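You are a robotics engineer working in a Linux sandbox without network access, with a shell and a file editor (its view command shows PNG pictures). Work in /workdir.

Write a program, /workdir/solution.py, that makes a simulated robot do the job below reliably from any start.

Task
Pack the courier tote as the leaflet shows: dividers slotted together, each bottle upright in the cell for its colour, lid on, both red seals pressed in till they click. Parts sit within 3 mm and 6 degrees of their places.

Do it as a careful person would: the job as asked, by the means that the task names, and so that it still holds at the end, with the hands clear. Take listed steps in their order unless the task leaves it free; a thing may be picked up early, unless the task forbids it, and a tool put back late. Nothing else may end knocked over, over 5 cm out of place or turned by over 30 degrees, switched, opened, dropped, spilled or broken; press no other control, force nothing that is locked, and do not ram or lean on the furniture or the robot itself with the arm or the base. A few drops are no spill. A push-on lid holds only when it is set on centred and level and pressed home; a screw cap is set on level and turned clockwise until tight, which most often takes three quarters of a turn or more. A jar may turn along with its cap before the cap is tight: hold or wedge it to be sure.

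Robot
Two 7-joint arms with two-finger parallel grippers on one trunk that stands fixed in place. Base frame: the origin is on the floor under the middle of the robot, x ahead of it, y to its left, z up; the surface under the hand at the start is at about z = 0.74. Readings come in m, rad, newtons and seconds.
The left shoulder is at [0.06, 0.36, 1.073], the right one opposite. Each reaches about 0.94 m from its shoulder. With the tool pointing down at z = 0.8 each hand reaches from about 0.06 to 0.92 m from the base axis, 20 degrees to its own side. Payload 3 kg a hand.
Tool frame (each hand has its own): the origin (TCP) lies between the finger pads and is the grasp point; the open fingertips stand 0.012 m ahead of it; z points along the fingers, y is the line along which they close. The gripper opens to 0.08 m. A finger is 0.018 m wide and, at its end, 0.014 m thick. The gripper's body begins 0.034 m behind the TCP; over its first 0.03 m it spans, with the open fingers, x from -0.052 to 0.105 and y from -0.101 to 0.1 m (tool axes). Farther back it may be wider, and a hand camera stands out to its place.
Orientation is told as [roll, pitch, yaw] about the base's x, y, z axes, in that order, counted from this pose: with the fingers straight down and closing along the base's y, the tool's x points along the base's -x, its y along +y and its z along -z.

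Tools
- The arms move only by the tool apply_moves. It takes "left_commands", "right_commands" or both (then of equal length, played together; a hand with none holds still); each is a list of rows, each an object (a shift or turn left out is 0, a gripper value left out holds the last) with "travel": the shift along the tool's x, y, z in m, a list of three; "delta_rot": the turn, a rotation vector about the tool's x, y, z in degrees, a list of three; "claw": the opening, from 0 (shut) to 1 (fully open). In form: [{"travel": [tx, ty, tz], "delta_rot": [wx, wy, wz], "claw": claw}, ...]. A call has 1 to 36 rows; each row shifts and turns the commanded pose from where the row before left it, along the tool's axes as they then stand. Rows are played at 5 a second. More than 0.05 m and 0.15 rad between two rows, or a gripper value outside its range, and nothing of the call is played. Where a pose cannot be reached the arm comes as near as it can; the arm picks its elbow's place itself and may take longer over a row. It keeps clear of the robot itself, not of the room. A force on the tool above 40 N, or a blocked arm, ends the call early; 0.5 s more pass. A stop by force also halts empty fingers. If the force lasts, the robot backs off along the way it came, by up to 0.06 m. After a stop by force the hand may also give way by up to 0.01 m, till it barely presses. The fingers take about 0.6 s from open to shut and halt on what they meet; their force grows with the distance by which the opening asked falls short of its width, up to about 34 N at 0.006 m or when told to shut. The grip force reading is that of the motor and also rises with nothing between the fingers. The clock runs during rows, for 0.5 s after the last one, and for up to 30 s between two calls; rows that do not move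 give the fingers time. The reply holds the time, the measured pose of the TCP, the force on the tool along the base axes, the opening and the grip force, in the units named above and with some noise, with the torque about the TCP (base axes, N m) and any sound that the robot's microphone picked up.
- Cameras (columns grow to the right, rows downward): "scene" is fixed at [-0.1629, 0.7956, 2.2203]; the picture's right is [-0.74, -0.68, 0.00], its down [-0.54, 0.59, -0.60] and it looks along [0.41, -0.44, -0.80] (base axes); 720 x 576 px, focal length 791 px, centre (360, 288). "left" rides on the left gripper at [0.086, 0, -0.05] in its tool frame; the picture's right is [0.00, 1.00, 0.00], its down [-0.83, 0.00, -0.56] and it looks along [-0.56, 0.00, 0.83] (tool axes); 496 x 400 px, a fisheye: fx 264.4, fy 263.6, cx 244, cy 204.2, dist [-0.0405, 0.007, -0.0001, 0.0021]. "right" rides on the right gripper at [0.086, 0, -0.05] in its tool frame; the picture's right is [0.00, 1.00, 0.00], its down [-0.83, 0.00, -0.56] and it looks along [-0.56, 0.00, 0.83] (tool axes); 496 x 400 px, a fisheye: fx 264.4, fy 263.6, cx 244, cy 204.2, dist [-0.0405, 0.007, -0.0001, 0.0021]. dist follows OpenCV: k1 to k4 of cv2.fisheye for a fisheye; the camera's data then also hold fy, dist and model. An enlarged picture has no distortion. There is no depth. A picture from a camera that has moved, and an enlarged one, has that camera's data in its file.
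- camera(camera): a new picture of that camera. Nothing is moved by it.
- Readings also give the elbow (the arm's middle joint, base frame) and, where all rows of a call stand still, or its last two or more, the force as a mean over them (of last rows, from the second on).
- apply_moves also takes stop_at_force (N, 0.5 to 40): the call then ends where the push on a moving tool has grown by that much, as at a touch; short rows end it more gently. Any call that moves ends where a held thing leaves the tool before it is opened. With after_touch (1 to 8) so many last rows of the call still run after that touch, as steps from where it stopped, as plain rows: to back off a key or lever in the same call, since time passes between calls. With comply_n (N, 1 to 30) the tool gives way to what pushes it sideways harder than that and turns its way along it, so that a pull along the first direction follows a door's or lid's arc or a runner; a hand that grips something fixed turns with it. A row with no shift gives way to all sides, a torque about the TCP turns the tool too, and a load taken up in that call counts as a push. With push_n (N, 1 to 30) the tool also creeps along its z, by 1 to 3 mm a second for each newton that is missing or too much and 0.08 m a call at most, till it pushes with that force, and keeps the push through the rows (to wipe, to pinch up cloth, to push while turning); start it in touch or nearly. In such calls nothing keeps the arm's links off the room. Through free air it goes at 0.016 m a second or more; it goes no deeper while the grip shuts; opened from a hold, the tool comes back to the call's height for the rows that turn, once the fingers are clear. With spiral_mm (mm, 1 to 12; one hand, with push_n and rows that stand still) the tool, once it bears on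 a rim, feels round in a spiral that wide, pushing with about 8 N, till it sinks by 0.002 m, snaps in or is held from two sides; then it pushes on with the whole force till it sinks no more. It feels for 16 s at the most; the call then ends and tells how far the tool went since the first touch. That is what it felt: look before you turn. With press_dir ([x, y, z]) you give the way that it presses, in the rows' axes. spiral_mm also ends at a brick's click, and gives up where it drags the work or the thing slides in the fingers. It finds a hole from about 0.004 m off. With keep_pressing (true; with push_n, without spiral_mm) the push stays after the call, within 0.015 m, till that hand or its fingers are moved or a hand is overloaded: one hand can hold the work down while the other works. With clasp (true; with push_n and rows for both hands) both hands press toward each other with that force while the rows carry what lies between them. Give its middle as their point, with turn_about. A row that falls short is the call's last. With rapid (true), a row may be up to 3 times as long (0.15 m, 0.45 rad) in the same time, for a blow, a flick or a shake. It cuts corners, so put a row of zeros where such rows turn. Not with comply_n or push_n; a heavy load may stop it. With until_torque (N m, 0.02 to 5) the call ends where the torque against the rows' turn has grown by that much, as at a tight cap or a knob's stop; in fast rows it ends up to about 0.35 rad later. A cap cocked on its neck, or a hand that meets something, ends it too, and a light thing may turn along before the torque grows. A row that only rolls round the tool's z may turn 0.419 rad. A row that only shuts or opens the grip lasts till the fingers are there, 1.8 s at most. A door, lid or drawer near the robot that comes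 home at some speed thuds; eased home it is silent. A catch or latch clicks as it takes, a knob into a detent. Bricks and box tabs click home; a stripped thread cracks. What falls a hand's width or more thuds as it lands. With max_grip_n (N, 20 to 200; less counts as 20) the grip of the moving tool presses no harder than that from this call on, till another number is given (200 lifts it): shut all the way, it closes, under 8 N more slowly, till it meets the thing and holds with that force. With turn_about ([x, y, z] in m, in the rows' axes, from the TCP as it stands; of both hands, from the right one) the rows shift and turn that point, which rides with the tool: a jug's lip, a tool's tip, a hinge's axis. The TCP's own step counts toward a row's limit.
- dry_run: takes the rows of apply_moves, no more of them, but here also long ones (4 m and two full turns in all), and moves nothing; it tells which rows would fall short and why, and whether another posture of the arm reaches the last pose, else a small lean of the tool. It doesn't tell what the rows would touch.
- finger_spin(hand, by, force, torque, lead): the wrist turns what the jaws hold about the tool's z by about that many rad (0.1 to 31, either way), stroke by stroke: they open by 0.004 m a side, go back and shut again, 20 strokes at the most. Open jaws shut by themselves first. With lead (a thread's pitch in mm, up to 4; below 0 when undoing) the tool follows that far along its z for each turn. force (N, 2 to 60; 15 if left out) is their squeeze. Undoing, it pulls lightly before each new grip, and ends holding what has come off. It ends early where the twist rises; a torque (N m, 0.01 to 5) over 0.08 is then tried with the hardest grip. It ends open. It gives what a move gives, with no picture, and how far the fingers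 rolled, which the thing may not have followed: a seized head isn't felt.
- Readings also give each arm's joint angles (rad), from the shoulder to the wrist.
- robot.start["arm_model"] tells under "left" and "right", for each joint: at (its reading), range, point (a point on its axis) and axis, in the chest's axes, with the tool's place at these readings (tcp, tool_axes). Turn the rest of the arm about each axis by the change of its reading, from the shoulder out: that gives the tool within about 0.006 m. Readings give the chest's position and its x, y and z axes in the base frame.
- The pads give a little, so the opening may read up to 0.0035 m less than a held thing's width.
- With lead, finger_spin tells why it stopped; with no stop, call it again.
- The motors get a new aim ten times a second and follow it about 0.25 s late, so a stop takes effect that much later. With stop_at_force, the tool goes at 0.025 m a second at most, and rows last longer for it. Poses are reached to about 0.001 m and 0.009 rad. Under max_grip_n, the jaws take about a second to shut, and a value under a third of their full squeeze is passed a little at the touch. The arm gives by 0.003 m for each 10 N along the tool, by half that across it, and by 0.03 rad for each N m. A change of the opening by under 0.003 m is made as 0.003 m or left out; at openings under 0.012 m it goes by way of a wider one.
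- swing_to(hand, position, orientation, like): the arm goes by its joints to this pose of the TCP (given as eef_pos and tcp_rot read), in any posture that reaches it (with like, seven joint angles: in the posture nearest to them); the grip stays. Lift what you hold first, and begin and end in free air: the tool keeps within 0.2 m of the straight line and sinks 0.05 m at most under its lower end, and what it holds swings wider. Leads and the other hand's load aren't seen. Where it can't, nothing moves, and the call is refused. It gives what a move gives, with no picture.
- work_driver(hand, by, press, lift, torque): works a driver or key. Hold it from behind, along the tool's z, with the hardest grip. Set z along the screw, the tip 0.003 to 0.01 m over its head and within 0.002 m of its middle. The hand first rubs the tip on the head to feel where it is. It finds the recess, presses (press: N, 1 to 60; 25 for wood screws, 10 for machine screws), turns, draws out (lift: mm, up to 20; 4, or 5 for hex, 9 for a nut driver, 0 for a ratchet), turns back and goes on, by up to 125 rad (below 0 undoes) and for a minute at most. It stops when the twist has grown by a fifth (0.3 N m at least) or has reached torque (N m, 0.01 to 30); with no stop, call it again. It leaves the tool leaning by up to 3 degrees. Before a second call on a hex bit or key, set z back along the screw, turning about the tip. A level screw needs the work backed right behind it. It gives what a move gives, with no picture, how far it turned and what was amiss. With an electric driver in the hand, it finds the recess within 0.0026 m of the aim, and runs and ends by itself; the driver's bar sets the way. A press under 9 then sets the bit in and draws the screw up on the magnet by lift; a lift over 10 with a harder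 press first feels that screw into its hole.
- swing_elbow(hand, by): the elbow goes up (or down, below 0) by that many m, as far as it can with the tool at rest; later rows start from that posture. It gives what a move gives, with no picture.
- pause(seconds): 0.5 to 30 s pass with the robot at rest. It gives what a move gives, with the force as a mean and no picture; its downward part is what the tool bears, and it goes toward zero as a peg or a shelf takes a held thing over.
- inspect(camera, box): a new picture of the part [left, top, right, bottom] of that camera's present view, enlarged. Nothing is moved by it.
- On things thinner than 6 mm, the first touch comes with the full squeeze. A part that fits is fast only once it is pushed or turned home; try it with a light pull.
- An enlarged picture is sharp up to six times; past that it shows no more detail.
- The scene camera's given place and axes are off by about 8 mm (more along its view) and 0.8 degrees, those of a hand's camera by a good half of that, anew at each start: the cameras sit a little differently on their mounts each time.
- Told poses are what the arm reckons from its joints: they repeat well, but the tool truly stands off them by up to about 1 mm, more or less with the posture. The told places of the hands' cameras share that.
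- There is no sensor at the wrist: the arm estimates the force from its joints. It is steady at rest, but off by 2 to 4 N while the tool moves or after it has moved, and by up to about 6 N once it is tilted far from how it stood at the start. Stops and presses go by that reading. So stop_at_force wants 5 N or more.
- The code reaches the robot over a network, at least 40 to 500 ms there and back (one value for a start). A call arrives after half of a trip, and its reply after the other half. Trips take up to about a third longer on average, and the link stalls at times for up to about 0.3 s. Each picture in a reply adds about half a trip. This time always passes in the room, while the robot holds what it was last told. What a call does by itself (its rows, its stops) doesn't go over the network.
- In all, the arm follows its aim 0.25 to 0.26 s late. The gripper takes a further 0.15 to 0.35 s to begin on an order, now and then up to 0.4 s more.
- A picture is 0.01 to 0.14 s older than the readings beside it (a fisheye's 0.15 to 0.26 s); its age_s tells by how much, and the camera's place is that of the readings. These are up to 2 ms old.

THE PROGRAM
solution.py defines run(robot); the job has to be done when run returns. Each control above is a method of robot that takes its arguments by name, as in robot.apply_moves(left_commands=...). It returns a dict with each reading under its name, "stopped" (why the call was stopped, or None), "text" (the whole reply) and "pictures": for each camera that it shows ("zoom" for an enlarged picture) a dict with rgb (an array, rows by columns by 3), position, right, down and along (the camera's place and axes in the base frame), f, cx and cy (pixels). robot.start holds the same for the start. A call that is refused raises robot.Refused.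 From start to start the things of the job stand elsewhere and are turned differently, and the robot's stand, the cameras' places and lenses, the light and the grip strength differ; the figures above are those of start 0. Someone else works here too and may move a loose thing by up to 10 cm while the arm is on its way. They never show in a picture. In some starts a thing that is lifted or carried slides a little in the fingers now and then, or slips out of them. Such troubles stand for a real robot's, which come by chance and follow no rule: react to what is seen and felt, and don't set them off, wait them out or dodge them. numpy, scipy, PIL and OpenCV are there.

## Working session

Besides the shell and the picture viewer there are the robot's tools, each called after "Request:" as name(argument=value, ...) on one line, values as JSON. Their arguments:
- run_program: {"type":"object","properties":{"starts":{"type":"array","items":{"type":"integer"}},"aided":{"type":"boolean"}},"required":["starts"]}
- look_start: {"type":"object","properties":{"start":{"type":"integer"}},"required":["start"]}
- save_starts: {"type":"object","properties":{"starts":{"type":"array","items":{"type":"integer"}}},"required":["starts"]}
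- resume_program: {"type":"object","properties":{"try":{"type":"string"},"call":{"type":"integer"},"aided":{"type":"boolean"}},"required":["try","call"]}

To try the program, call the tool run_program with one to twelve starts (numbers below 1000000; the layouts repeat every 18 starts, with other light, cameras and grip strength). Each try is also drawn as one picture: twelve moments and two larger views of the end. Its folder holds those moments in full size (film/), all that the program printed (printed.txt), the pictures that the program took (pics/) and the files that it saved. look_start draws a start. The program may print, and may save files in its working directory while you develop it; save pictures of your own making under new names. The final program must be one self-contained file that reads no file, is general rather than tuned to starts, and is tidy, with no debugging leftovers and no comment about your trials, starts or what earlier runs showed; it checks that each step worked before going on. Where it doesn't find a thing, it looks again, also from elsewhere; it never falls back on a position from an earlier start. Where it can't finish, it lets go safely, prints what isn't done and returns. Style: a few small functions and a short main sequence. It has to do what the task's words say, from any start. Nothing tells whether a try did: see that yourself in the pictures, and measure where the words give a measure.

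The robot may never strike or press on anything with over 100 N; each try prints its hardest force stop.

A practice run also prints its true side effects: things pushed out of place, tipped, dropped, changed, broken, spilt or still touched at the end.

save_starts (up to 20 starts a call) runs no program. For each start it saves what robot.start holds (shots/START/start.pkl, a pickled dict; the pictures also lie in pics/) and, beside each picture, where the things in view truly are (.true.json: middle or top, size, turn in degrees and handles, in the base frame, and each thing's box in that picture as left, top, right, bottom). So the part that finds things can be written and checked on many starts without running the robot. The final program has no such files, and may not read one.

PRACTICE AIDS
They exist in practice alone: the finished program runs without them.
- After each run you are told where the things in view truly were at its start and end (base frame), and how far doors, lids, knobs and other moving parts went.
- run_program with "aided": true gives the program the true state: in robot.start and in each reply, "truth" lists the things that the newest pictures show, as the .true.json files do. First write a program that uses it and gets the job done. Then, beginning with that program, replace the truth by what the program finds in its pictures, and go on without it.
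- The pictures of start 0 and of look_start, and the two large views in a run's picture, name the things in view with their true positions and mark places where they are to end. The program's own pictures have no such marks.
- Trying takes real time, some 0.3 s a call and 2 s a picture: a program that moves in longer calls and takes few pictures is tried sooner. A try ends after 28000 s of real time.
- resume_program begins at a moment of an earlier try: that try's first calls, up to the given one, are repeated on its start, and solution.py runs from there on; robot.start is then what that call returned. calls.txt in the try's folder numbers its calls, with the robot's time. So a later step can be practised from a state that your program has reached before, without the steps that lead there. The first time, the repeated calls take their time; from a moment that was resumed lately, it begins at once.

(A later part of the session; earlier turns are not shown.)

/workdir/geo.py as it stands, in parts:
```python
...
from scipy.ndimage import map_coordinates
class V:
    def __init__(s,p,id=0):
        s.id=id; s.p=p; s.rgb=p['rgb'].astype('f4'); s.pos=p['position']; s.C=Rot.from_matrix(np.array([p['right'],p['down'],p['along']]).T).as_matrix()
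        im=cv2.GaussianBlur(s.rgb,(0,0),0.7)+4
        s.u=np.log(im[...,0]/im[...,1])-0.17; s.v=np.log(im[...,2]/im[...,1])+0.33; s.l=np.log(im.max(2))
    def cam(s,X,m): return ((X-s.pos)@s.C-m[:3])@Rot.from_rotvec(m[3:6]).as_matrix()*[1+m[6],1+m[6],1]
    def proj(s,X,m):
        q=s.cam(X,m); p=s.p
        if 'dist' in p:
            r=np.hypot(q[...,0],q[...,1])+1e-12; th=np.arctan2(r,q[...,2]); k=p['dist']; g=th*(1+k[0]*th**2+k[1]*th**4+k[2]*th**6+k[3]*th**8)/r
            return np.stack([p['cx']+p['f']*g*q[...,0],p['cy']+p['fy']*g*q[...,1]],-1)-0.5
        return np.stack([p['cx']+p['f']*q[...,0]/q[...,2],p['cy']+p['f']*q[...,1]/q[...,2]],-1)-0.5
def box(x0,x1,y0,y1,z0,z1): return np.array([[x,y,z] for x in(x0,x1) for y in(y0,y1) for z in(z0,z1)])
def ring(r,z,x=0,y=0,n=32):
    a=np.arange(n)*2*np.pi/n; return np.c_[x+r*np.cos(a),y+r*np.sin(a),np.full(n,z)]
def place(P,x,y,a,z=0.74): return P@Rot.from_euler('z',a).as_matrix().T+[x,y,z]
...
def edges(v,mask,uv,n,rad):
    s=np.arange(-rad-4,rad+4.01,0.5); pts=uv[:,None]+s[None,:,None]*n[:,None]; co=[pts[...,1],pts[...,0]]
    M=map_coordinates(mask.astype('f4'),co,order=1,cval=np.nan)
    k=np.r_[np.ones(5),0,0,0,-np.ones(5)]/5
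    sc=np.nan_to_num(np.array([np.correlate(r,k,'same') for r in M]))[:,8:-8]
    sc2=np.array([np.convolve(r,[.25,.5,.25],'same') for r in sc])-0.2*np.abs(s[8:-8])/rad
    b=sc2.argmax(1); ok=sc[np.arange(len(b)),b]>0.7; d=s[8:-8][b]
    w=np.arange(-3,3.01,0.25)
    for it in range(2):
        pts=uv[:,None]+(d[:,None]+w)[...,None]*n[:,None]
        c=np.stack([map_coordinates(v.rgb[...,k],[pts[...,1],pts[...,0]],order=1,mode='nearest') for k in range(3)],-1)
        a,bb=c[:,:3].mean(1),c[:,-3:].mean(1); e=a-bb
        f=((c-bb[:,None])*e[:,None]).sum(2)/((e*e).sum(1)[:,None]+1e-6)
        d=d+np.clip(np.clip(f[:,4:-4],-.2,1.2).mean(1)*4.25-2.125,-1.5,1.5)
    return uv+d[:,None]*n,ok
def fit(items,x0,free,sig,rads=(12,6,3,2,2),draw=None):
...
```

```bash
cd /workdir; sed -i "s/s.rgb=p\['rgb'\].astype('f4'); s.pos/s.rgb=p['rgb'].astype('f4'); s.lin=(s.rgb\/255)**G*255; s.pos/; s/map_coordinates(v.rgb\[/map_coordinates(v.lin[/; s/^class V:/G=2.2\nclass V:/" geo.py; python3 g2.py | head -2;  python3 g2.py | sed -n 12,13p
cat > g3.py <<'E'
from geo import *
L=pickle.load(open('runs/004_start7/log.pkl','rb'))
m=dict(m0=.0012,m1=-.0059,m2=.006,m3=.0069,m4=-.0057,m5=.0016)
sh=lambda x,ks:print({k:round(float(x[k])*1000,2) for k in ks})
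def rack(x):
    f=lambda p:place(p,x['x'],x['y'],x['a'])
    return [f(box(x['u0'],x['u1'],-x['w'],x['w'],0,x['h'])),f(box(x['u0'],x['u2'],-x['w2'],-x['w'],0,x['h2']))],[]
def div(k):
    def g(x):
        f=lambda p:place(p,x['x'],x['y'],x['a']); l=x['l'] if k<3 else x['ll']
        return [f(box(x['d%d'%k]-.0015,x['d%d'%k]+.0015,x['e%d'%k]-l,x['e%d'%k]+l,.02,x['top']))],[]
    return g
dark=lambda v:(v.v>0.2)&(v.u<-0.15)&(v.l<4.6)
brown=lambda v:(v.v<0.2)&(v.u>-0.15)
x=dict(m,x=.609,y=.2745,a=np.radians(1),u0=-.085,u1=.085,w=.045,h=.022,u2=.04,w2=.083,h2=.025,l=.047,ll=.097,top=.065,d0=-.066,d1=-.022,d2=.022,d3=.066,e0=0,e1=0,e2=0,e3=0)
vs=[V(e['pic'],k) for k,e in enumerate(L) if e['tag']=='rack']
F=['x','y','a','u0','u1','w','h','u2','w2','h2','d0','d1','d2','top','e1']
y=fit([(v,rack,dark) for v in vs]+[(v,div(k),brown) for v in vs for k in range(4)],x,F,{},rads=(12,8,6,3,2)); sh(y,F)
mm=np.r_[list(m.values()),0,0,0]
def rect(v,org,ax,ay,W,H,sc):
    a,b=np.meshgrid((np.arange(W*sc)/sc-W/2)/1000,(np.arange(H*sc)/sc-H/2)/1000)
    uv=v.proj(np.array(org)+a[...,None]*ax+b[...,None]*ay,mm).astype('f4')
    im=cv2.remap(v.p['rgb'],uv[...,0],uv[...,1],cv2.INTER_CUBIC)[...,::-1]; im=np.clip(im*1.5,0,255).astype('u1')
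    for g in range(-200,200,10):
        c=(0,255,255) if g%50==0 else (0,200,0); X=int((g+W/2)*sc); Y=int((g+H/2)*sc)
        for gg in range(-200,200,10): cv2.circle(im,(X,int((gg+H/2)*sc)),1,c if gg%50==0 else (0,200,0),-1)
    return im
a=y['a']; U=np.array([np.cos(a),np.sin(a),0]); Vv=np.array([-np.sin(a),np.cos(a),0]); o=np.array([y['x'],y['y'],0])
ims=[rect(vs[0],o+.066*U+[0,0,.775],Vv,np.array([0,0,-1]),220,80,4),rect(vs[4],o-.066*U+[0,0,.775],Vv,np.array([0,0,-1]),220,80,4),rect(vs[4],o+.066*U+[0,0,.775],Vv,np.array([0,0,-1]),220,80,4)]
lv=[V(e['pic']) for e in L if e['tag']=='lid']
ims.append(rect(lv[1],[.7555,.0195,.767],np.array([0,1,0]),np.array([1,0,0]),220,80,4))
cv2.imwrite('v/b.png',np.vstack([np.hstack(ims[:2]),np.hstack(ims[2:])]))
# seal
def seal(x):
    R=Rot.from_euler('yz',[np.pi/2,x['a']]).as_matrix(); f=lambda p:p@R.T+[x['x'],x['y'],x['z']]
    return [f(np.vstack([ring(x['r'],-x['hl']),ring(x['r'],x['hl'])])),f(np.vstack([ring(x['pr'],x['hl']),ring(x['pr'],x['p1']),ring(x['tr'],x['p2'])]))],[]
red=lambda v:(v.u>0.4)&(v.v>-0.15)
vs=[V(e['pic'],k) for k,e in enumerate(L) if e['tag']=='seal']
x=dict(m,a=np.radians(40),x=.4375,y=.1515,z=.748,r=.008,hl=.008,pr=.0025,p1=.023,tr=.001,p2=.028); F=['a','x','y','r','hl','pr','p1','tr','p2']
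for v in vs[:2]: sh(fit([(v,seal,red)],x,F,{},rads=(12,8,6,3,2)),F)
def bottle(x):
    f=lambda p:place(p,x['x'],x['y'],0)
    return [f(np.vstack([ring(x['r'],0),ring(x['r'],x['h1']),ring(x['nr'],x['h2'])])),f(np.vstack([ring(x['cr'],x['h3']),ring(x['cr'],.087)]))],[]
vs=[V(e['pic'],k) for k,e in enumerate(L) if e['tag']=='bottle']
x=dict({k:0 for k in m},x=.603,y=-.35,r=.019,h1=.055,nr=.009,h2=.067,cr=.011,h3=.069); F=['x','y','r','h1','cr','h3','h2','m0','m1','m2']
sh(fit([(v,bottle,lambda v:v.v>0.5) for v in vs],x,F,dict(m0=.004,m1=.004,m2=.004),rads=(12,8,6,3,2),draw='v/a.png'),F)
E
python3 g3.py
```

```text
[(165, 166, 0.18), (105, 158, 0.08), (156, 158, 0.09), (131, 148, 0.14), (157, 157, 0.14), (131, 149, 0.36), (197, 468, 0.05), (109, 268, 0.18), (115, 306, 0.05), (122, 147, 0.06), (64, 126, 0.04), (108, 143, 0.05), (137, 154, 0.08), (92, 136, 0.06), (133, 143, 0.08), (56, 240, 0.03), (158, 177, 0.1), (157, 177, 0.06)]
{'W': 50.83, 'TL': 123.68, 'TW': 14.75, 'TT': 2.59, 'lx': 755.52, 'ly': 19.29, 'la': -1570.78, 'LL': 123.91, 'LW': 50.74, 'hr': 3.92, 'hx': 112.92, 'LT': 8.5}
9 [ 0.7 -6.9  7.1  3.4 -4.3  0.9 -0.2 -0.8 -1.3]
[0.1  0.12 0.26 0.19 0.16 0.08]
[(156, 177, 0.2), (63, 164, 0.17), (95, 156, 0.24), (111, 165, 0.35), (74, 142, 0.27), (62, 66, 0.3), (61, 63, 0.2), (43, 62, 0.78), (58, 131, 0.31), (70, 74, 0.15), (67, 72, 0.12), (29, 66, 0.43), (1, 114, 3.72), (60, 61, 0.34), (46, 60, 1.17), (49, 59, 0.48), (30, 112, 0.39), (50, 62, 0.97), (49, 60, 0.59), (47, 59, 0.73), (25, 112, 0.24), (44, 81, 0.91), (8, 70, 0.45), (3, 101, 1.04)]
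{'x': 609.97, 'y': 274.44, 'a': 23.23, 'u0': -88.81, 'u1': 88.59, 'w': 55.12, 'h': 19.88, 'u2': 29.31, 'w2': 95.47, 'h2': 25.96, 'd0': -66.48, 'd1': -22.37, 'd2': 21.93, 'top': 65.32, 'e1': -0.34}
[(166, 167, 0.18)]
{'a': 698.32, 'x': 437.38, 'y': 151.32, 'r': 8.0, 'hl': 7.93, 'pr': 2.58, 'p1': 23.08, 'tr': 0.91, 'p2': 28.15}
[(149, 150, 0.2)]
{'a': 689.1, 'x': 437.28, 'y': 151.33, 'r': 8.01, 'hl': 8.05, 'pr': 2.6, 'p1': 23.06, 'tr': 0.94, 'p2': 28.15}
[(104, 140, 0.39), (93, 121, 0.25)]
{'x': 602.08, 'y': -417.39, 'r': 19.71, 'h1': 57.03, 'cr': 11.39, 'h3': 69.3, 'h2': 68.39, 'm0': -70.4, 'm1': -0.82, 'm2': -8.94}
```

View /workdir/v/b.png

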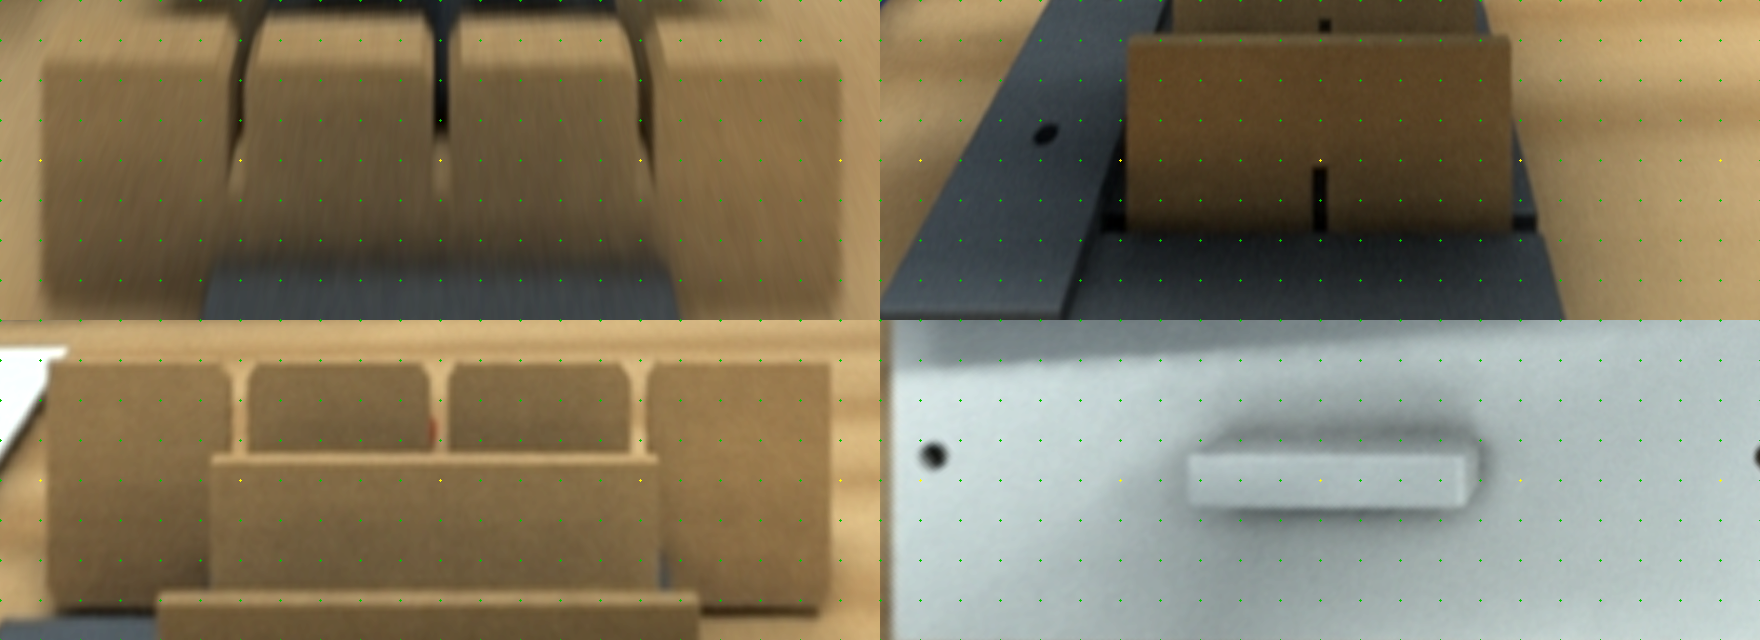

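```bash
mkdir -p /workdir/src; cd /workdir/src; cat > a_model.py <<'E'
"""Packs the courier tote: dividers, bottles, lid and seals, guided by the hand cameras."""
from dataclasses import dataclass, field
from itertools import product

import cv2
import numpy as np
from scipy.ndimage import correlate1d, map_coordinates
from scipy.optimize import least_squares
from scipy.spatial.transform import Rotation

# ------------------------------------------------------------------ geometry

MM = 0.001
TABLE = 0.74
CRUISE = TABLE + 0.21
WORK_AREA = ((0.22, 1.04), (-0.66, 0.70))
DOWN = np.diag([-1.0, 1.0, -1.0, 1.0])


def frame(at=(0, 0, 0), yaw=0.0, pitch=0.0, roll=0.0):
    pose = np.eye(4)
    pose[:3, :3] = Rotation.from_euler("xyz", [roll, pitch, yaw], degrees=True).as_matrix()
    pose[:3, 3] = at
    return pose


def nudge(six):
    pose = np.eye(4)
    pose[:3, :3] = Rotation.from_rotvec(six[3:]).as_matrix()
    pose[:3, 3] = six[:3]
    return pose


def apply(pose, points):
    return np.asarray(points, float) @ pose[:3, :3].T + pose[:3, 3]


def heading(vector):
    return np.degrees(np.arctan2(vector[1], vector[0]))


def wrap(angle):
    return (angle + 180) % 360 - 180


def mm(*values):
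    return np.array(values, float) * MM


def box(x, y, z):
    """Corners of a box, from its (low, high) limits in mm."""
    return np.array(list(product(x, y, z)), float) * MM


def turned(*rings, sides=32):
    """Vertices of a solid of revolution about z, from (radius, height) pairs in mm."""
    angle = np.linspace(0, 2 * np.pi, sides, endpoint=False)
    return np.vstack([np.c_[r * np.cos(angle), r * np.sin(angle), np.full(sides, z)]
                      for r, z in rings]) * MM


# ------------------------------------------------------------------ the parts

@dataclass(eq=False)
class Shape:
    """A part as convex pieces, with what is needed to find it from above."""
    name: str
    colour: str
    pieces: list
    heights: tuple = ()         # mm over the table at which its plan shows its colour
    plan: list = None           # the pieces that make up this plan, if not all
    symmetry: int = 360         # degrees after which it looks the same; 0 if round
    grid: float = 4 * MM
    least: float = 0.5          # share of the outline that has to be seen
    rest: np.ndarray = field(default_factory=frame)


@dataclass(eq=False)
class Thing:
    shape: Shape
    pose: np.ndarray
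    seen: float = 0.0

    @property
    def at(self):
        return self.pose[:3, 3]

    @property
    def yaw(self):
        return heading((self.pose @ np.linalg.inv(self.shape.rest))[:3, 0])

    def corners(self):
        return apply(self.pose, np.vstack(self.shape.pieces))


RIM, FLOOR, PITCH, HOLE_X = 98, 3, 50, 113
TOTE = Shape("tote", "blue", [box((-101, 101), (-51, 51), (0, RIM)),
                              box((101, 124), (-15, 15), (RIM - 5, RIM)),
                              box((-124, -101), (-15, 15), (RIM - 5, RIM))],
             heights=(3, RIM), plan=[0], symmetry=180, least=0.45)
LID_LIP, LID_TOP, HANDLE_TOP = 6, 9, 27
LID = Shape("lid", "light", [box((-124, 124), (-51, 51), (LID_LIP + 1, LID_TOP)),
                             box((-35, 35), (-7, 7), (LID_TOP, HANDLE_TOP))],
            heights=(LID_TOP,), symmetry=180, least=0.45)
RACK = Shape("rack", "dark", [box((-88.5, 88.5), (-55, 55), (0, 20)),
                              box((-88.5, 29.5), (-95.5, -55), (0, 26))], heights=(12,), least=0.35)
RACK_SLOTS, RACK_FLOOR, DIVIDER_HEIGHT = (66, 22, -22, -66), 5, 60
LONG_DIVIDER = Shape("long divider", "card", [box((-97, 97), (-1.5, 1.5), (0, DIVIDER_HEIGHT))])
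SHORT_DIVIDER = Shape("short divider", "card", [box((-47, 47), (-1.5, 1.5), (0, DIVIDER_HEIGHT))])
BOTTLE_HEIGHT = 87
BOTTLE_PIECES = [turned((19, 1), (19, 56), (9, 68)), turned((11, 69), (11, BOTTLE_HEIGHT))]
BACK_ROW = ("pink", "purple", "orange", "green")    # from the left; the front row is its reverse
BOTTLES = {colour: Shape(colour + " bottle", colour, BOTTLE_PIECES, heights=(50, 68, 86), plan=[1],
                         symmetry=0, grid=2 * MM) for colour in BACK_ROW}
SEAL_TIP = 28
SEAL = Shape("seal", "red", [turned((8, -8), (8, 8)), turned((2.5, -8), (2.5, -23), (0.9, -SEAL_TIP))],
             heights=(8,), grid=1.5 * MM, least=0.6, rest=frame(mm(0, 0, 8), pitch=-90))
LEAFLET_EDGE = Shape("leaflet", "light", [box((0, 12), (-185, 185), (0, 1))], heights=(0,))

E
cat > b_vision.py <<'E'
# ------------------------------------------------------------------ pictures

# log(R/G) and log(B/G) of each colour, counted from those of the table's wood
TINTS = {"wood": (0, 0), "grey": (-0.23, 0.35), "blue": (-0.68, 0.95), "red": (0.85, 0.15),
         "green": (-0.9, -0.22), "orange": (0.38, -0.58), "purple": (0.23, 1.08), "pink": (0.3, 0.53)}


def hand_pieces(opening):
    """The hand as boxes in the tool frame: fingers first, then body, camera and wrist."""
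    gap = opening / MM / 2
    fingers = [box(x, (side * (gap + a), side * (gap + b)), z) for side in (1, -1)
               for x, (a, b), z in [((-8, 8), (0, 14.5), (-6, 11.5)), ((-10, 10), (8, 20), (-14, -6)),
                                    ((-10.5, 10.5), (11, 26), (-36, -14))]]
    return fingers + [box((-23, 23), (-103, 103), (-70, -34)), box((-30, 30), (-105, 105), (-125, -70)),
                      box((-53, -23), (-50, 50), (-85, -44)), box((-45, 45), (-45, 90), (-250, -110)),
                      box((30, 112), (-15, 15), (-100, -47))]


class View:
    """A hand camera's picture, with its colours sorted and its lens model."""

    def __init__(self, picture, arm):
        self.lens, self.arm = picture, arm
        self.told = np.eye(4)
        axes = np.array([picture["right"], picture["down"], picture["along"]]).T
        self.told[:3, :3], self.told[:3, 3] = Rotation.from_matrix(axes).as_matrix(), picture["position"]
        self.tool = arm.tool()
        rgb = picture["rgb"].astype(np.float32)
        self.linear = (rgb / 255) ** 2.2
        soft = cv2.GaussianBlur(rgb, (0, 0), 0.8) + 4
        self.tint = np.log(soft[..., [0, 2]] / soft[..., 1:2])
        self.level = soft.max(2)
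        self.clear = self._unhidden(arm.opening())
        if arm.wood is None:
            arm.wood = np.median(self.tint[self._woodlike()], axis=0)
        gaps = [((self.tint - arm.wood - t) ** 2).sum(2) for t in np.float32(list(TINTS.values()))]
        self.kind = np.argmin(gaps, axis=0)

    def _woodlike(self):
        red, blue = self.tint[..., 0], self.tint[..., 1]
        return (red > 0) & (red < 0.45) & (blue < -0.13) & (blue > -0.75) & (self.level > 40)

    def _unhidden(self, opening):
        hidden = np.zeros(self.level.shape, np.uint8)
        for piece in hand_pieces(opening)[:7]:
            outline = cv2.convexHull(np.int32(np.clip(self.project(apply(self.tool, piece)), -9000, 9000)))
            cv2.fillConvexPoly(hidden, outline, 1)
        return hidden == 0

    def local(self, points, mount=None):
        camera = self.told @ nudge(self.arm.mount if mount is None else mount)
        return (points - camera[:3, 3]) @ camera[:3, :3]

    def project(self, points, mount=None):
        local, lens = self.local(points, mount), self.lens
        if "dist" in lens:
            radius = np.hypot(local[..., 0], local[..., 1]) + 1e-9
            angle = np.arctan2(radius, local[..., 2])
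            scale = angle * np.polyval([*lens["dist"][::-1], 1], np.minimum(angle, 1.4) ** 2) / radius
        else:
            scale = 1 / np.maximum(local[..., 2], 1e-3)
        focal = [lens["f"], lens.get("fy", lens["f"])]
        return local[..., :2] * scale[..., None] * focal + [lens["cx"] - 0.5, lens["cy"] - 0.5]

    def mask(self, colour):
        """1 where the picture has that colour, 0 where it has another, NaN where the hand hides it."""
        kind = list(TINTS).index({"light": "grey", "dark": "grey", "card": "wood"}.get(colour, colour))
        found = self.kind == kind
        if colour in ("light", "dark"):
            wood = self.level[self.kind == 0]
            usual = np.median(wood) if wood.size > 2000 else 120
            found &= self.level > 0.5 * usual if colour == "light" else self.level < 0.8 * usual
        return np.where(self.clear, found, np.nan).astype(np.float32)

    def sample(self, image, points):
        u, v = np.moveaxis(np.float32(self.project(points)), -1, 0)
        return cv2.remap(image, u, v, cv2.INTER_LINEAR, borderValue=np.nan)


# ------------------------------------------------------------------ fitting outlines

def outline(view, thing):
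    """Points along the thing's silhouette (its own frame), their pixels and outward normals."""
    flats = [view.local(apply(thing.pose, piece)) for piece in thing.shape.pieces]
    flats = [np.float32(1000 * p[:, :2] / np.maximum(p[:, 2:], 5 * MM)) for p in flats]
    hulls = [cv2.convexHull(flat, returnPoints=False)[:, 0] for flat in flats]
    points, tangents = [], []
    for k, (piece, hull) in enumerate(zip(thing.shape.pieces, hulls)):
        others = [flats[j][hulls[j]] for j in range(len(hulls)) if j != k]
        ends = view.project(apply(thing.pose, piece))
        for a, b in zip(hull, np.roll(hull, -1)):
            count = int(np.clip(np.linalg.norm(ends[a] - ends[b]) / 5, 1, 80))
            along = piece[a] + np.outer((np.arange(count) + 0.5) / count, piece[b] - piece[a])
            for point, (x, y, z) in zip(along, view.local(apply(thing.pose, along))):
                if z > 5 * MM and all(cv2.pointPolygonTest(other, (1000 * x / z, 1000 * y / z), True)
                                      < -2000 / view.lens["f"] for other in others):
                    points.append(point)
                    tangents.append(piece[b] - piece[a])
    points, tangents = np.reshape(points, (-1, 3)), np.reshape(tangents, (-1, 3))
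    pixels = view.project(apply(thing.pose, points))
    step = view.project(apply(thing.pose, points + 1e-3 * tangents)) - pixels
    step /= np.linalg.norm(step, axis=1, keepdims=True) + 1e-12
    return points, pixels, np.c_[step[:, 1], -step[:, 0]]


def profiles(image, pixels, normals, offsets, **how):
    at = pixels[:, None] + offsets[..., None] * normals[:, None]
    return map_coordinates(image, [at[..., 1], at[..., 0]], order=1, **how)


def find_edges(view, mask, pixels, normals, reach):
    """How far along each normal the colour ends, to a fraction of a pixel, and where it does."""
    offsets = np.arange(-reach - 3, reach + 3.1, 0.5)
    inside = profiles(mask, pixels, normals, offsets[None], cval=np.nan)
    drop = np.nan_to_num(correlate1d(inside, np.r_[np.ones(4), 0, 0, 0, -np.ones(4)] / 4))[:, 6:-6]
    offsets = offsets[6:-6]
    best = (correlate1d(drop, [0.25, 0.5, 0.25]) - 0.25 * np.abs(offsets) / reach).argmax(1)
    shift, window = offsets[best], np.arange(-3, 3.1, 0.25)
    for _ in range(2):
        colour = np.stack([profiles(view.linear[..., c], pixels, normals, shift[:, None] + window,
                                    mode="nearest") for c in range(3)], axis=-1)
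        outer = colour[:, -3:].mean(1, keepdims=True)
        contrast = colour[:, :3].mean(1, keepdims=True) - outer
        share = ((colour - outer) * contrast).sum(2) / ((contrast ** 2).sum(2) + 1e-12)
        shift = shift + np.clip(4.25 * (np.clip(share[:, 4:-4], -0.2, 1.2).mean(1) - 0.5), -1.5, 1.5)
    return shift, drop[np.arange(len(best)), best] > 0.65


def match_edges(view, thing, reach):
    """Pairs the outline with the picture's edges, up to reach (m) away."""
    points, pixels, normals = outline(view, thing)
    scale = view.lens["f"] / max(np.linalg.norm(view.local(thing.corners().mean(0))), 0.05)
    shift, found = find_edges(view, view.mask(thing.shape.colour), pixels, normals,
                              np.clip(round(reach * scale), 2, 60))
    close = found & (np.abs(shift) < max(1.2, 0.5 * MM * scale))
    targets = pixels + shift[:, None] * normals
    return (view, points[found], targets[found], normals[found]), close.sum() / max(len(points), 1)


ON_TABLE = (30 * MM, 30 * MM, 0, 0, 0, 0.3)
MOUNT_ERROR = np.array([5 * MM] * 3 + [0.008] * 3)


def fit(thing, views, spread=ON_TABLE, axes=None, reach=10 * MM, calibrate=False):
    """Moves the thing until its outline lies on the edges in the views.

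    spread tells how far it may shift along and turn about the axes (the base's if none are given).
    With calibrate, the place of the views' camera on its hand is found as well.
    """
    about = frame(thing.at)
    about[:3, :3] = np.eye(3) if axes is None else axes[:3, :3]
    start, arm = np.linalg.inv(about) @ thing.pose, views[0].arm
    spread = np.r_[spread, MOUNT_ERROR * calibrate]
    if thing.shape.symmetry == 0 and axes is None:
        spread[5] = 0
    free = spread > 0
    value = np.r_[np.zeros(6), arm.mount][free] / spread[free]

    def unpack(value):
        full = np.zeros(12)
        full[free] = value * spread[free]
        return about @ nudge(full[:6]) @ start, full[6:] if calibrate else None

    def misses(value, matches):
        pose, mount = unpack(value)
        return np.concatenate([((view.project(apply(pose, points), mount) - targets) * normals).sum(1)
                               for view, points, targets, normals in matches] + [0.5 * value])

    for share, softness in ((1, 4.0), (0.6, 2.0), (0.3, 1.0), (0.12, 0.5)):
        matches = [match_edges(view, thing, reach * share)[0] for view in views]
        value = least_squares(misses, value, args=(matches,), loss="cauchy", f_scale=softness,
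                              max_nfev=30).x
        thing.pose, mount = unpack(value)
        if calibrate:
            arm.mount = mount
    thing.seen = np.mean([match_edges(view, thing, 1.5 * MM)[1] for view in views])
    return thing


# ------------------------------------------------------------------ finding things

def template(shape, yaw):
    """Weights that reward the shape's colour inside its plan and punish it just outside."""
    pose = frame(yaw=yaw) @ shape.rest
    plan = [apply(pose, shape.pieces[k])[:, :2] / shape.grid for k in shape.plan or range(len(shape.pieces))]
    half = int(np.abs(np.vstack(plan)).max()) + 6
    inside = np.zeros((2 * half + 1,) * 2, np.uint8)
    for points in plan:
        cv2.fillConvexPoly(inside, cv2.convexHull(np.int32((points + half) * 16)), 1, shift=4)
    ring = cv2.dilate(inside, np.ones((9, 9))) - cv2.dilate(inside, np.ones((3, 3)))
    return np.float32(inside / inside.sum() - ring / ring.sum())


def guesses(view, shape, count, lift=0.0, least=0.4):
    """Rough poses at which the view shows the shape's plan in its colour, best first."""
    x, y = np.meshgrid(*[np.arange(low, high, shape.grid) for low, high in WORK_AREA])
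    mask = view.mask(shape.colour)
    layers = [view.sample(mask, np.dstack([x, y, np.full(x.shape, TABLE + lift + h * MM)]))
              for h in shape.heights]
    plan = np.nan_to_num(np.min(layers, axis=0))
    yaws = np.arange(0, shape.symmetry or 1, 4 if shape.grid > 3 * MM else 15)
    scores = np.array([cv2.filter2D(plan, -1, template(shape, yaw), borderType=cv2.BORDER_CONSTANT)
                       for yaw in yaws])
    best, apart = scores.max(0), np.ptp(np.vstack(shape.pieces), axis=0)[:2].max() * 0.6
    for _ in range(count):
        cell = np.unravel_index(best.argmax(), best.shape)
        if best[cell] < least:
            return
        at = (x[cell], y[cell], TABLE + lift)
        yield Thing(shape, frame(at, yaws[scores[:, cell[0], cell[1]].argmax()]) @ shape.rest, best[cell])
        best[np.hypot(x - at[0], y - at[1]) < max(apart, 0.02)] = 0


def distinct(things, apart):
    kept = []
    for thing in sorted(things, key=lambda t: -t.seen):
        if all(np.linalg.norm(thing.at - other.at) > apart for other in kept):
            kept.append(thing)
    return kept


def detect(views, shape, count=1, lift=0.0):
    """The things of that shape whose outline one of the views confirms, best seen first."""
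    found = [fit(guess, [view]) for view in views for guess in guesses(view, shape, count + 1, lift)]
    return distinct([thing for thing in found if thing.seen > shape.least], 0.03)[:count]

E
cd ..; cat > t_detect.py <<'E'
import pickle,json,time,sys
exec(open('src/a_model.py').read()+open('src/b_vision.py').read())
class A:
    def __init__(s,r,h): s.r,s.h=r,h; s.wood=None; s.mount=np.zeros(6)
    def tool(s): r,p,y=np.degrees(s.r[s.h+'_tcp_rot']); return frame(s.r[s.h+'_eef_pos'],y,p,r)@DOWN
    def opening(s): return s.r[s.h+'_gripper_width']
if __name__=='__main__':
  for s in map(int,sys.argv[1:]):
    d=pickle.load(open(f'shots/{s}/start.pkl','rb')); T={}
    for c in ['scene','left','right']:
        for t in json.load(open(f'/workdir/shots/{s}/pics/000_{c}.true.json'))['things']: T[(t['name'],tuple(t['centre']))]=t
    vs=[View(d['pictures'][h],A(d,h)) for h in('left','right')]
    t0=time.time(); out=[]
    for sh,n,name in [(TOTE,1,'courier tote'),(LID,1,'tote lid'),(RACK,1,'long divider'),(SEAL,3,'red seal')]+[(b,3,b.name) for b in BOTTLES.values()]:
        o=sh.name[:4]+':'
        for t in detect(vs,sh,n):
            at=apply(t.pose,mm(66,0,0)) if sh is RACK else apply(t.pose,mm(0,0,-10)) if sh is SEAL else t.at
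            e=min(np.linalg.norm(at[:2]-k[1][:2]) for k in T if k[0]==name)
            o+=' %d/%.2f'%(e*1000,t.seen)
        out.append(o)
    print(s,' | '.join(out),[(np.round(g.at[:2],2).tolist(),int(g.yaw),round(float(g.seen),2)) for g in distinct([g for v in vs for g in guesses(v,LEAFLET_EDGE,2)],0.2)],'%.1fs'%(time.time()-t0))
E
python3 t_detect.py $(seq 0 17)
```

```text
0 tote: | lid: 0/1.00 | rack: 2/0.69 | seal: 1/0.94 | pink: 4/0.69 2/0.58 | purp: 0/0.64 3/0.56 | oran: | gree: 4/0.67 3/0.59 [([0.49, -0.01], 31, 0.62), ([0.86, -0.53], 0, 0.54), ([1.02, -0.24], 0, 0.52)] 3.6s
1 tote: 6/0.57 | lid: 10/0.90 | rack: | seal: 18/0.80 12/0.78 | pink: 7/0.79 | purp: 11/0.76 15/0.56 | oran: 5/0.57 | gree: 3/0.62 1/0.57 [([1.02, -0.16], 0, 0.54), ([0.84, 0.06], -4, 0.54), ([1.02, 0.22], 0, 0.47)] 3.8s
2 tote: 5/0.95 | lid: 7/0.76 | rack: 7/0.63 | seal: 18/0.88 939/0.75 | pink: 3/0.59 | purp: 6/0.61 4/0.59 | oran: 7/0.61 3/0.60 | gree: 5/0.64 5/0.59 [([0.64, 0.14], -4, 0.75), ([0.97, 0.13], -4, 0.54), ([1.02, -0.5], 0, 0.47)] 3.8s
3 tote: 7/0.97 | lid: | rack: | seal: 4/0.77 | pink: 1/0.68 1/0.62 | purp: 0/0.59 1/0.58 | oran: 1/0.68 2/0.61 | gree: 1/0.62 10/0.56 [([0.33, 0.01], 0, 0.54), ([0.87, 0.68], 88, 0.49), ([0.32, 0.51], 0, 0.48), ([0.33, -0.26], 0, 0.4)] 3.8s
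4 tote: 6/0.66 | lid: 2/1.00 | rack: 115/0.54 | seal: 3/0.85 1/0.76 | pink: 0/0.74 3/0.70 | purp: 1/0.59 3/0.56 | oran: 5/0.68 1/0.61 | gree: 2/0.76 5/0.70 [([0.48, -0.06], 160, 0.63), ([0.92, -0.05], -4, 0.56)] 3.7s
5 tote: 10/0.56 | lid: 2/0.75 | rack: 1021/0.47 | seal: 6/0.63 | pink: 2/0.58 9/0.56 | purp: 12/0.65 4/0.56 | oran: 12/0.72 18/0.55 | gree: 4/0.59 [([0.91, -0.16], -136, 0.62), ([0.91, -0.52], 0, 0.58), ([1.02, 0.14], 0, 0.53)] 3.6s
6 tote: | lid: 3/0.97 | rack: 110/0.47 | seal: 6/0.98 6/0.76 | pink: 2/0.64 5/0.60 | purp: 3/0.59 5/0.57 | oran: 5/0.58 3/0.58 | gree: 12/0.67 4/0.61 [([0.54, 0.0], 4, 0.69), ([0.49, 0.63], 92, 0.51), ([1.02, -0.14], 0, 0.51)] 3.7s
7 tote: 11/0.76 | lid: 4/0.61 | rack: 2/0.48 | seal: 8/0.80 | pink: 5/0.62 | purp: 5/0.59 4/0.59 | oran: 11/0.58 1/0.58 | gree: 9/0.62 [([0.86, 0.02], -4, 0.54), ([1.04, -0.12], 180, 0.54), ([0.58, 0.09], 0, 0.51)] 3.6s
8 tote: | lid: 7/1.00 | rack: 6/0.66 | seal: 4/0.73 5/0.67 | pink: 3/0.73 7/0.61 | purp: 8/0.60 7/0.59 | oran: 6/0.71 6/0.60 | gree: 6/0.61 7/0.59 [([0.92, 0.04], 0, 0.51), ([0.85, 0.68], 92, 0.49), ([0.37, -0.09], 68, 0.41)] 3.7s
9 tote: 3/0.54 | lid: 4/0.72 | rack: 2/0.76 | seal: 3/0.91 3/0.70 | pink: 4/0.58 7/0.55 | purp: 4/0.53 6/0.53 | oran: 2/0.65 5/0.60 | gree: 8/0.59 5/0.52 [([0.57, -0.06], 0, 0.64), ([1.02, -0.34], 0, 0.54), ([0.85, -0.08], -4, 0.51)] 3.5s
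10 tote: 5/0.66 | lid: 5/1.00 | rack: 4/0.67 | seal: 4/0.88 887/0.73 | pink: 4/0.65 5/0.61 | purp: 3/0.58 7/0.56 | oran: 3/0.58 9/0.58 | gree: 7/0.70 4/0.60 [([0.85, 0.68], 92, 0.82), ([0.6, 0.68], 92, 0.82), ([0.67, 0.22], 68, 0.54)] 3.5s
11 tote: 6/0.53 | lid: 1/1.00 | rack: 1/0.67 | seal: | pink: 8/0.60 3/0.58 | purp: 13/0.62 1/0.58 | oran: 11/0.67 0/0.57 | gree: 0/0.61 15/0.58 [([0.86, -0.12], 0, 0.55), ([1.02, -0.48], 0, 0.52)] 3.7s
12 tote: 5/0.96 | lid: 7/0.58 | rack: 6/0.63 | seal: 5/0.84 | pink: 6/0.66 9/0.55 | purp: 17/0.60 | oran: 3/0.88 12/0.58 | gree: 12/0.66 7/0.60 [([0.9, -0.52], 0, 0.56), ([0.9, 0.07], 4, 0.51)] 3.7s
13 tote: 6/0.83 | lid: 7/0.67 | rack: 830/0.51 | seal: 3/0.73 804/0.68 | pink: 7/0.59 3/0.58 | purp: 6/0.58 14/0.56 | oran: 12/0.61 5/0.59 | gree: 4/0.60 5/0.59 [([0.9, -0.52], 0, 0.52), ([0.9, 0.1], 4, 0.49)] 3.7s
14 tote: 10/0.45 | lid: 4/0.67 | rack: 7/0.64 | seal: 9/0.69 | pink: 0/0.62 1/0.61 | purp: 22/0.60 1/0.57 | oran: 3/0.59 | gree: 19/0.63 28/0.63 [([0.32, 0.05], 0, 0.6), ([0.86, 0.68], 88, 0.47), ([0.54, 0.63], 92, 0.46), ([0.84, 0.1], -4, 0.42)] 3.7s
15 tote: | lid: 3/0.71 | rack: 2/0.69 | seal: | pink: 12/0.67 4/0.55 | purp: 3/0.57 7/0.56 | oran: 1/0.56 1/0.56 | gree: 6/0.58 11/0.58 [([0.52, 0.68], 92, 0.83), ([0.85, 0.68], 92, 0.79), ([0.59, 0.1], -4, 0.64), ([1.02, 0.29], 0, 0.53)] 3.7s
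16 tote: 5/0.97 | lid: 4/0.97 | rack: 954/0.36 | seal: | pink: 2/0.56 9/0.54 | purp: 9/0.68 3/0.63 | oran: 9/0.68 3/0.54 | gree: 3/0.67 3/0.67 [([0.86, -0.52], 0, 0.57), ([1.02, 0.28], 0, 0.54)] 3.9s
17 tote: 6/0.85 | lid: 1/1.00 | rack: | seal: 8/0.78 | pink: 1/0.62 2/0.60 | purp: 1/0.60 3/0.59 | oran: 2/0.69 2/0.57 | gree: 1/0.62 2/0.60 [([0.32, 0.41], 0, 0.66), ([0.94, 0.08], 0, 0.61), ([0.8, -0.08], 56, 0.44)] 3.7s
```

```bash
cd /workdir/src; cat > c_arm.py <<'E'
# ------------------------------------------------------------------ the arms

class Trouble(Exception):
    """A step did not go as planned."""


@dataclass
class Pose:
    """Where a TCP is. At yaw 0 the camera is on the robot's side; a positive pitch raises it."""
    at: np.ndarray
    yaw: float = 0.0
    pitch: float = 0.0
    roll: float = 0.0

    def tool(self):
        return frame(self.at, self.yaw, self.pitch, self.roll) @ DOWN

    def up(self, by):
        return Pose(self.at + np.array([0, 0, by]), self.yaw, self.pitch, self.roll)

    def at_least(self, height):
        return self.up(max(0.0, height - self.at[2]))

    def numbers(self):
        return np.r_[self.at, self.yaw, self.pitch, self.roll]


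def rows_through(poses, step, turn=8.0):
    """Rows that lead along straight lines from the first pose through the others."""
    rows, last = [], poses[0].tool()
    for a, b in zip(poses, poses[1:]):
        change = b.numbers() - a.numbers()
        count = np.ceil(max(np.linalg.norm(change[:3]) / step, np.linalg.norm(change[3:]) / turn))
        for share in np.arange(1, count + 1) / max(count, 1):
            numbers = a.numbers() + share * change
            tool = Pose(numbers[:3], *numbers[3:]).tool()
            delta, last = np.linalg.inv(last) @ tool, tool
            rows.append({"travel": delta[:3, 3].tolist(),
                         "delta_rot": Rotation.from_matrix(delta[:3, :3]).as_rotvec(degrees=True).tolist()})
    return rows


def via_cruise(start, goal):
    return [start.at_least(CRUISE), goal.at_least(CRUISE), goal]


class Arm:
    CAMERA = mm(86, 0, -50)
    FULL_STRETCH, YAW_RANGE = 0.708, 148

    def __init__(self, robot, name):
        self.robot, self.name, self.reading = robot, name, robot.start
        self.side = 1 if name == "left" else -1
        self.shoulder = np.add(robot.start["arm_model"][name]["point"][0], robot.start["chest position"])
        self.mount, self.wood = np.zeros(6), None
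        self.yaw, self.other, self.parked = 0.0, None, False

    def read(self, what):
        return self.reading[f"{self.name}_{what}"]

    def opening(self):
        return self.read("gripper_width")

    def pose(self):
        roll, pitch, yaw = np.degrees(self.read("tcp_rot"))
        return Pose(np.array(self.read("eef_pos")), self.yaw + wrap(yaw - self.yaw), pitch, roll)

    def tool(self):
        return self.pose().tool()

    def stretch(self, pose):
        """Distance from the shoulder to the wrist's centre at that pose."""
        along = pose.tool()[:3, 2]
        reach = pose.at - 0.207 * along - self.shoulder
        return np.hypot(np.linalg.norm(np.cross(reach, along)) - 0.088, reach @ along)

    def middle_yaw(self, at):
        """The yaw at which the last joint is half way between its stops."""
        return heading(at - self.shoulder) - 45 * self.side

    def unwound(self, pose):
        middle = self.middle_yaw(pose.at)
        return Pose(pose.at, middle + wrap(pose.yaw - middle), pose.pitch)

    def reaches(self, pose):
        return (self.stretch(pose) < self.FULL_STRETCH
                and abs(pose.yaw - self.middle_yaw(pose.at)) < self.YAW_RANGE)

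    def can_follow(self, poses):
        rows = rows_through([self.pose()] + poses, 0.4, 40)
        try:
            text = self.robot.dry_run(**{f"{self.name}_commands": rows or [{}]})["text"]
        except self.robot.Refused:
            return False
        return "would fall short" not in text

    def play(self, rows, **options):
        """Plays the rows; tells whether something stopped them."""
        self.parked = False
        for first in range(0, len(rows), 36):
            self.reading = self.robot.apply_moves(**{f"{self.name}_commands": rows[first:first + 36]},
                                                  **options)
            if self.reading["stopped"]:
                return True
        return False

    def move(self, *poses, step=45 * MM, opening=None, **options):
        """Moves through the poses; tells whether something stopped it."""
        rows = rows_through([self.pose(), *poses], step) + [{}, {}]
        if opening is not None:
            rows[0] = dict(rows[0], claw=min(1.0, opening / 0.08))
        stopped = self.play(rows, **options)
        turns = [self.yaw] + [pose.yaw for pose in poses]
        self.yaw = (min(turns) + max(turns)) / 2 if stopped else turns[-1]
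        if not stopped and np.linalg.norm(self.pose().at - poses[-1].at) > 12 * MM:
            raise Trouble(f"the {self.name} arm fell short")
        return stopped

    def travel(self, goal, **options):
        """Goes to the goal over everything that stands on the table."""
        if not self.other.parked and np.linalg.norm(self.other.pose().at - goal.at) < 0.75:
            self.other.park()
        if self.move(*via_cruise(self.pose(), goal), **options):
            raise Trouble(f"the {self.name} arm was stopped on its way: {self.reading['stopped']}")

    def park(self):
        self.move(*via_cruise(self.pose(), Pose(np.array([0.40, 0.62 * self.side, TABLE + 0.3]))))
        self.parked = True

    def grip(self, opening, **options):
        self.play([{"claw": min(1.0, opening / 0.08)}], **options)

    def look(self, points=None, margin=15 * MM):
        """A picture of everything, or an enlarged one of those points."""
        if points is None:
            return View(self.robot.camera(camera=self.name)["pictures"][self.name], self)
        local = apply(np.linalg.inv(self.tool() @ frame(self.CAMERA, 90) @ frame(roll=-34.2)), points)
        radius = np.hypot(local[:, 0], local[:, 1]) + 1e-9
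        lens = self.robot.start["pictures"][self.name]
        pixels = local[:, :2] * (0.98 * lens["f"] * np.arctan2(radius, local[:, 2]) / radius)[:, None]
        pad = lens["f"] * margin / np.linalg.norm(local, axis=1).min()
        size = np.array(lens["rgb"].shape[1::-1])
        low = np.clip(pixels.min(0) + [lens["cx"], lens["cy"]] - pad, 0, size - 40)
        high = np.clip(pixels.max(0) + [lens["cx"], lens["cy"]] + pad, low + 40, size)
        reply = self.robot.inspect(camera=self.name, box=[*map(float, low), *map(float, high)])
        return View(reply["pictures"]["zoom"], self)

    def viewpoint(self, target, yaw, height, pitch=0.0):
        """A pose from which the camera, that high over the target, has it well in view."""
        for lean in (pitch, pitch - 10, pitch - 20, pitch - 30):
            ahead = height * np.tan(np.radians(24 - lean))
            camera = apply(frame(target, yaw), [-ahead, 0, height])
            pose = self.unwound(Pose(camera - Pose(np.zeros(3), yaw, lean).tool()[:3, :3] @ self.CAMERA, yaw, lean))
            if self.reaches(pose) and self.stretch(pose) < 0.69:
                return pose
        return None

E
cat > dev.py <<'E'

# ---- development only
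import pickle as _pk, time as _tm
_LOG = []
_vinit = View.__init__
def _vlog(self, picture, arm):
    _vinit(self, picture, arm)
    self.n = len(_LOG)
    _LOG.append(dict(pic=dict(picture, rgb=cv2.imencode('.png', picture['rgb'])[1]), hand=arm.name, tool=arm.tool(), opening=arm.opening(), mount=arm.mount.copy(), wood=arm.wood, t=arm.reading['time_s'], tag=globals().get('_TAG')))
View.__init__ = _vlog
_run = run
def run(robot):
    try:
        _run(robot)
    finally:
        _pk.dump(_LOG, open('log.pkl', 'wb'))
E
cat > p_survey.py <<'E'
def run(robot):
    global _TAG
    L,R=Arm(robot,'left'),Arm(robot,'right'); L.other,R.other=R,L
    views=[]
    for arm,spots in((R,[(0.52,-0.3),(0.78,-0.3),(0.52,-0.02)]),(L,[(0.52,0.3),(0.78,0.34),(0.76,0.06)])):
        _TAG='survey'
        for x,y in spots:
            p=arm.viewpoint(np.array([x,y,TABLE]),0,0.4,10); arm.travel(p); views.append(arm.look())
    tote=detect(views,TOTE)[0]
    for arm in(L,R):
        _TAG='cal'; vs=[]
        top=tote.at+mm(0,0,RIM)
        for turn,h,pitch in((100,.23,0),(35,.3,12),(-35,.2,0),(-100,.25,0),(0,.22,-20)):
            p=arm.viewpoint(top,arm.middle_yaw(top)+turn*arm.side,h,pitch)
            if p is None: print('no view',turn); continue
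            arm.travel(p); vs.append(arm.look(tote.corners()))
        fit(tote,vs,calibrate=True); print(arm.name,np.round(arm.mount*1000,1),np.round(tote.at*1000,1),round(tote.yaw,2),round(tote.seen,2))
E
cd ..; cat src/a_model.py src/b_vision.py src/c_arm.py src/p_survey.py src/dev.py > solution.py
python3 - <<'E'
exec(open('/workdir/src/a_model.py').read())
print((frame(yaw=90)@frame(roll=-34.2))[:3,:3].T.round(2))
E
```

```text
[[ 0.    1.    0.  ]
 [-0.83  0.   -0.56]
 [-0.56  0.    0.83]]
```

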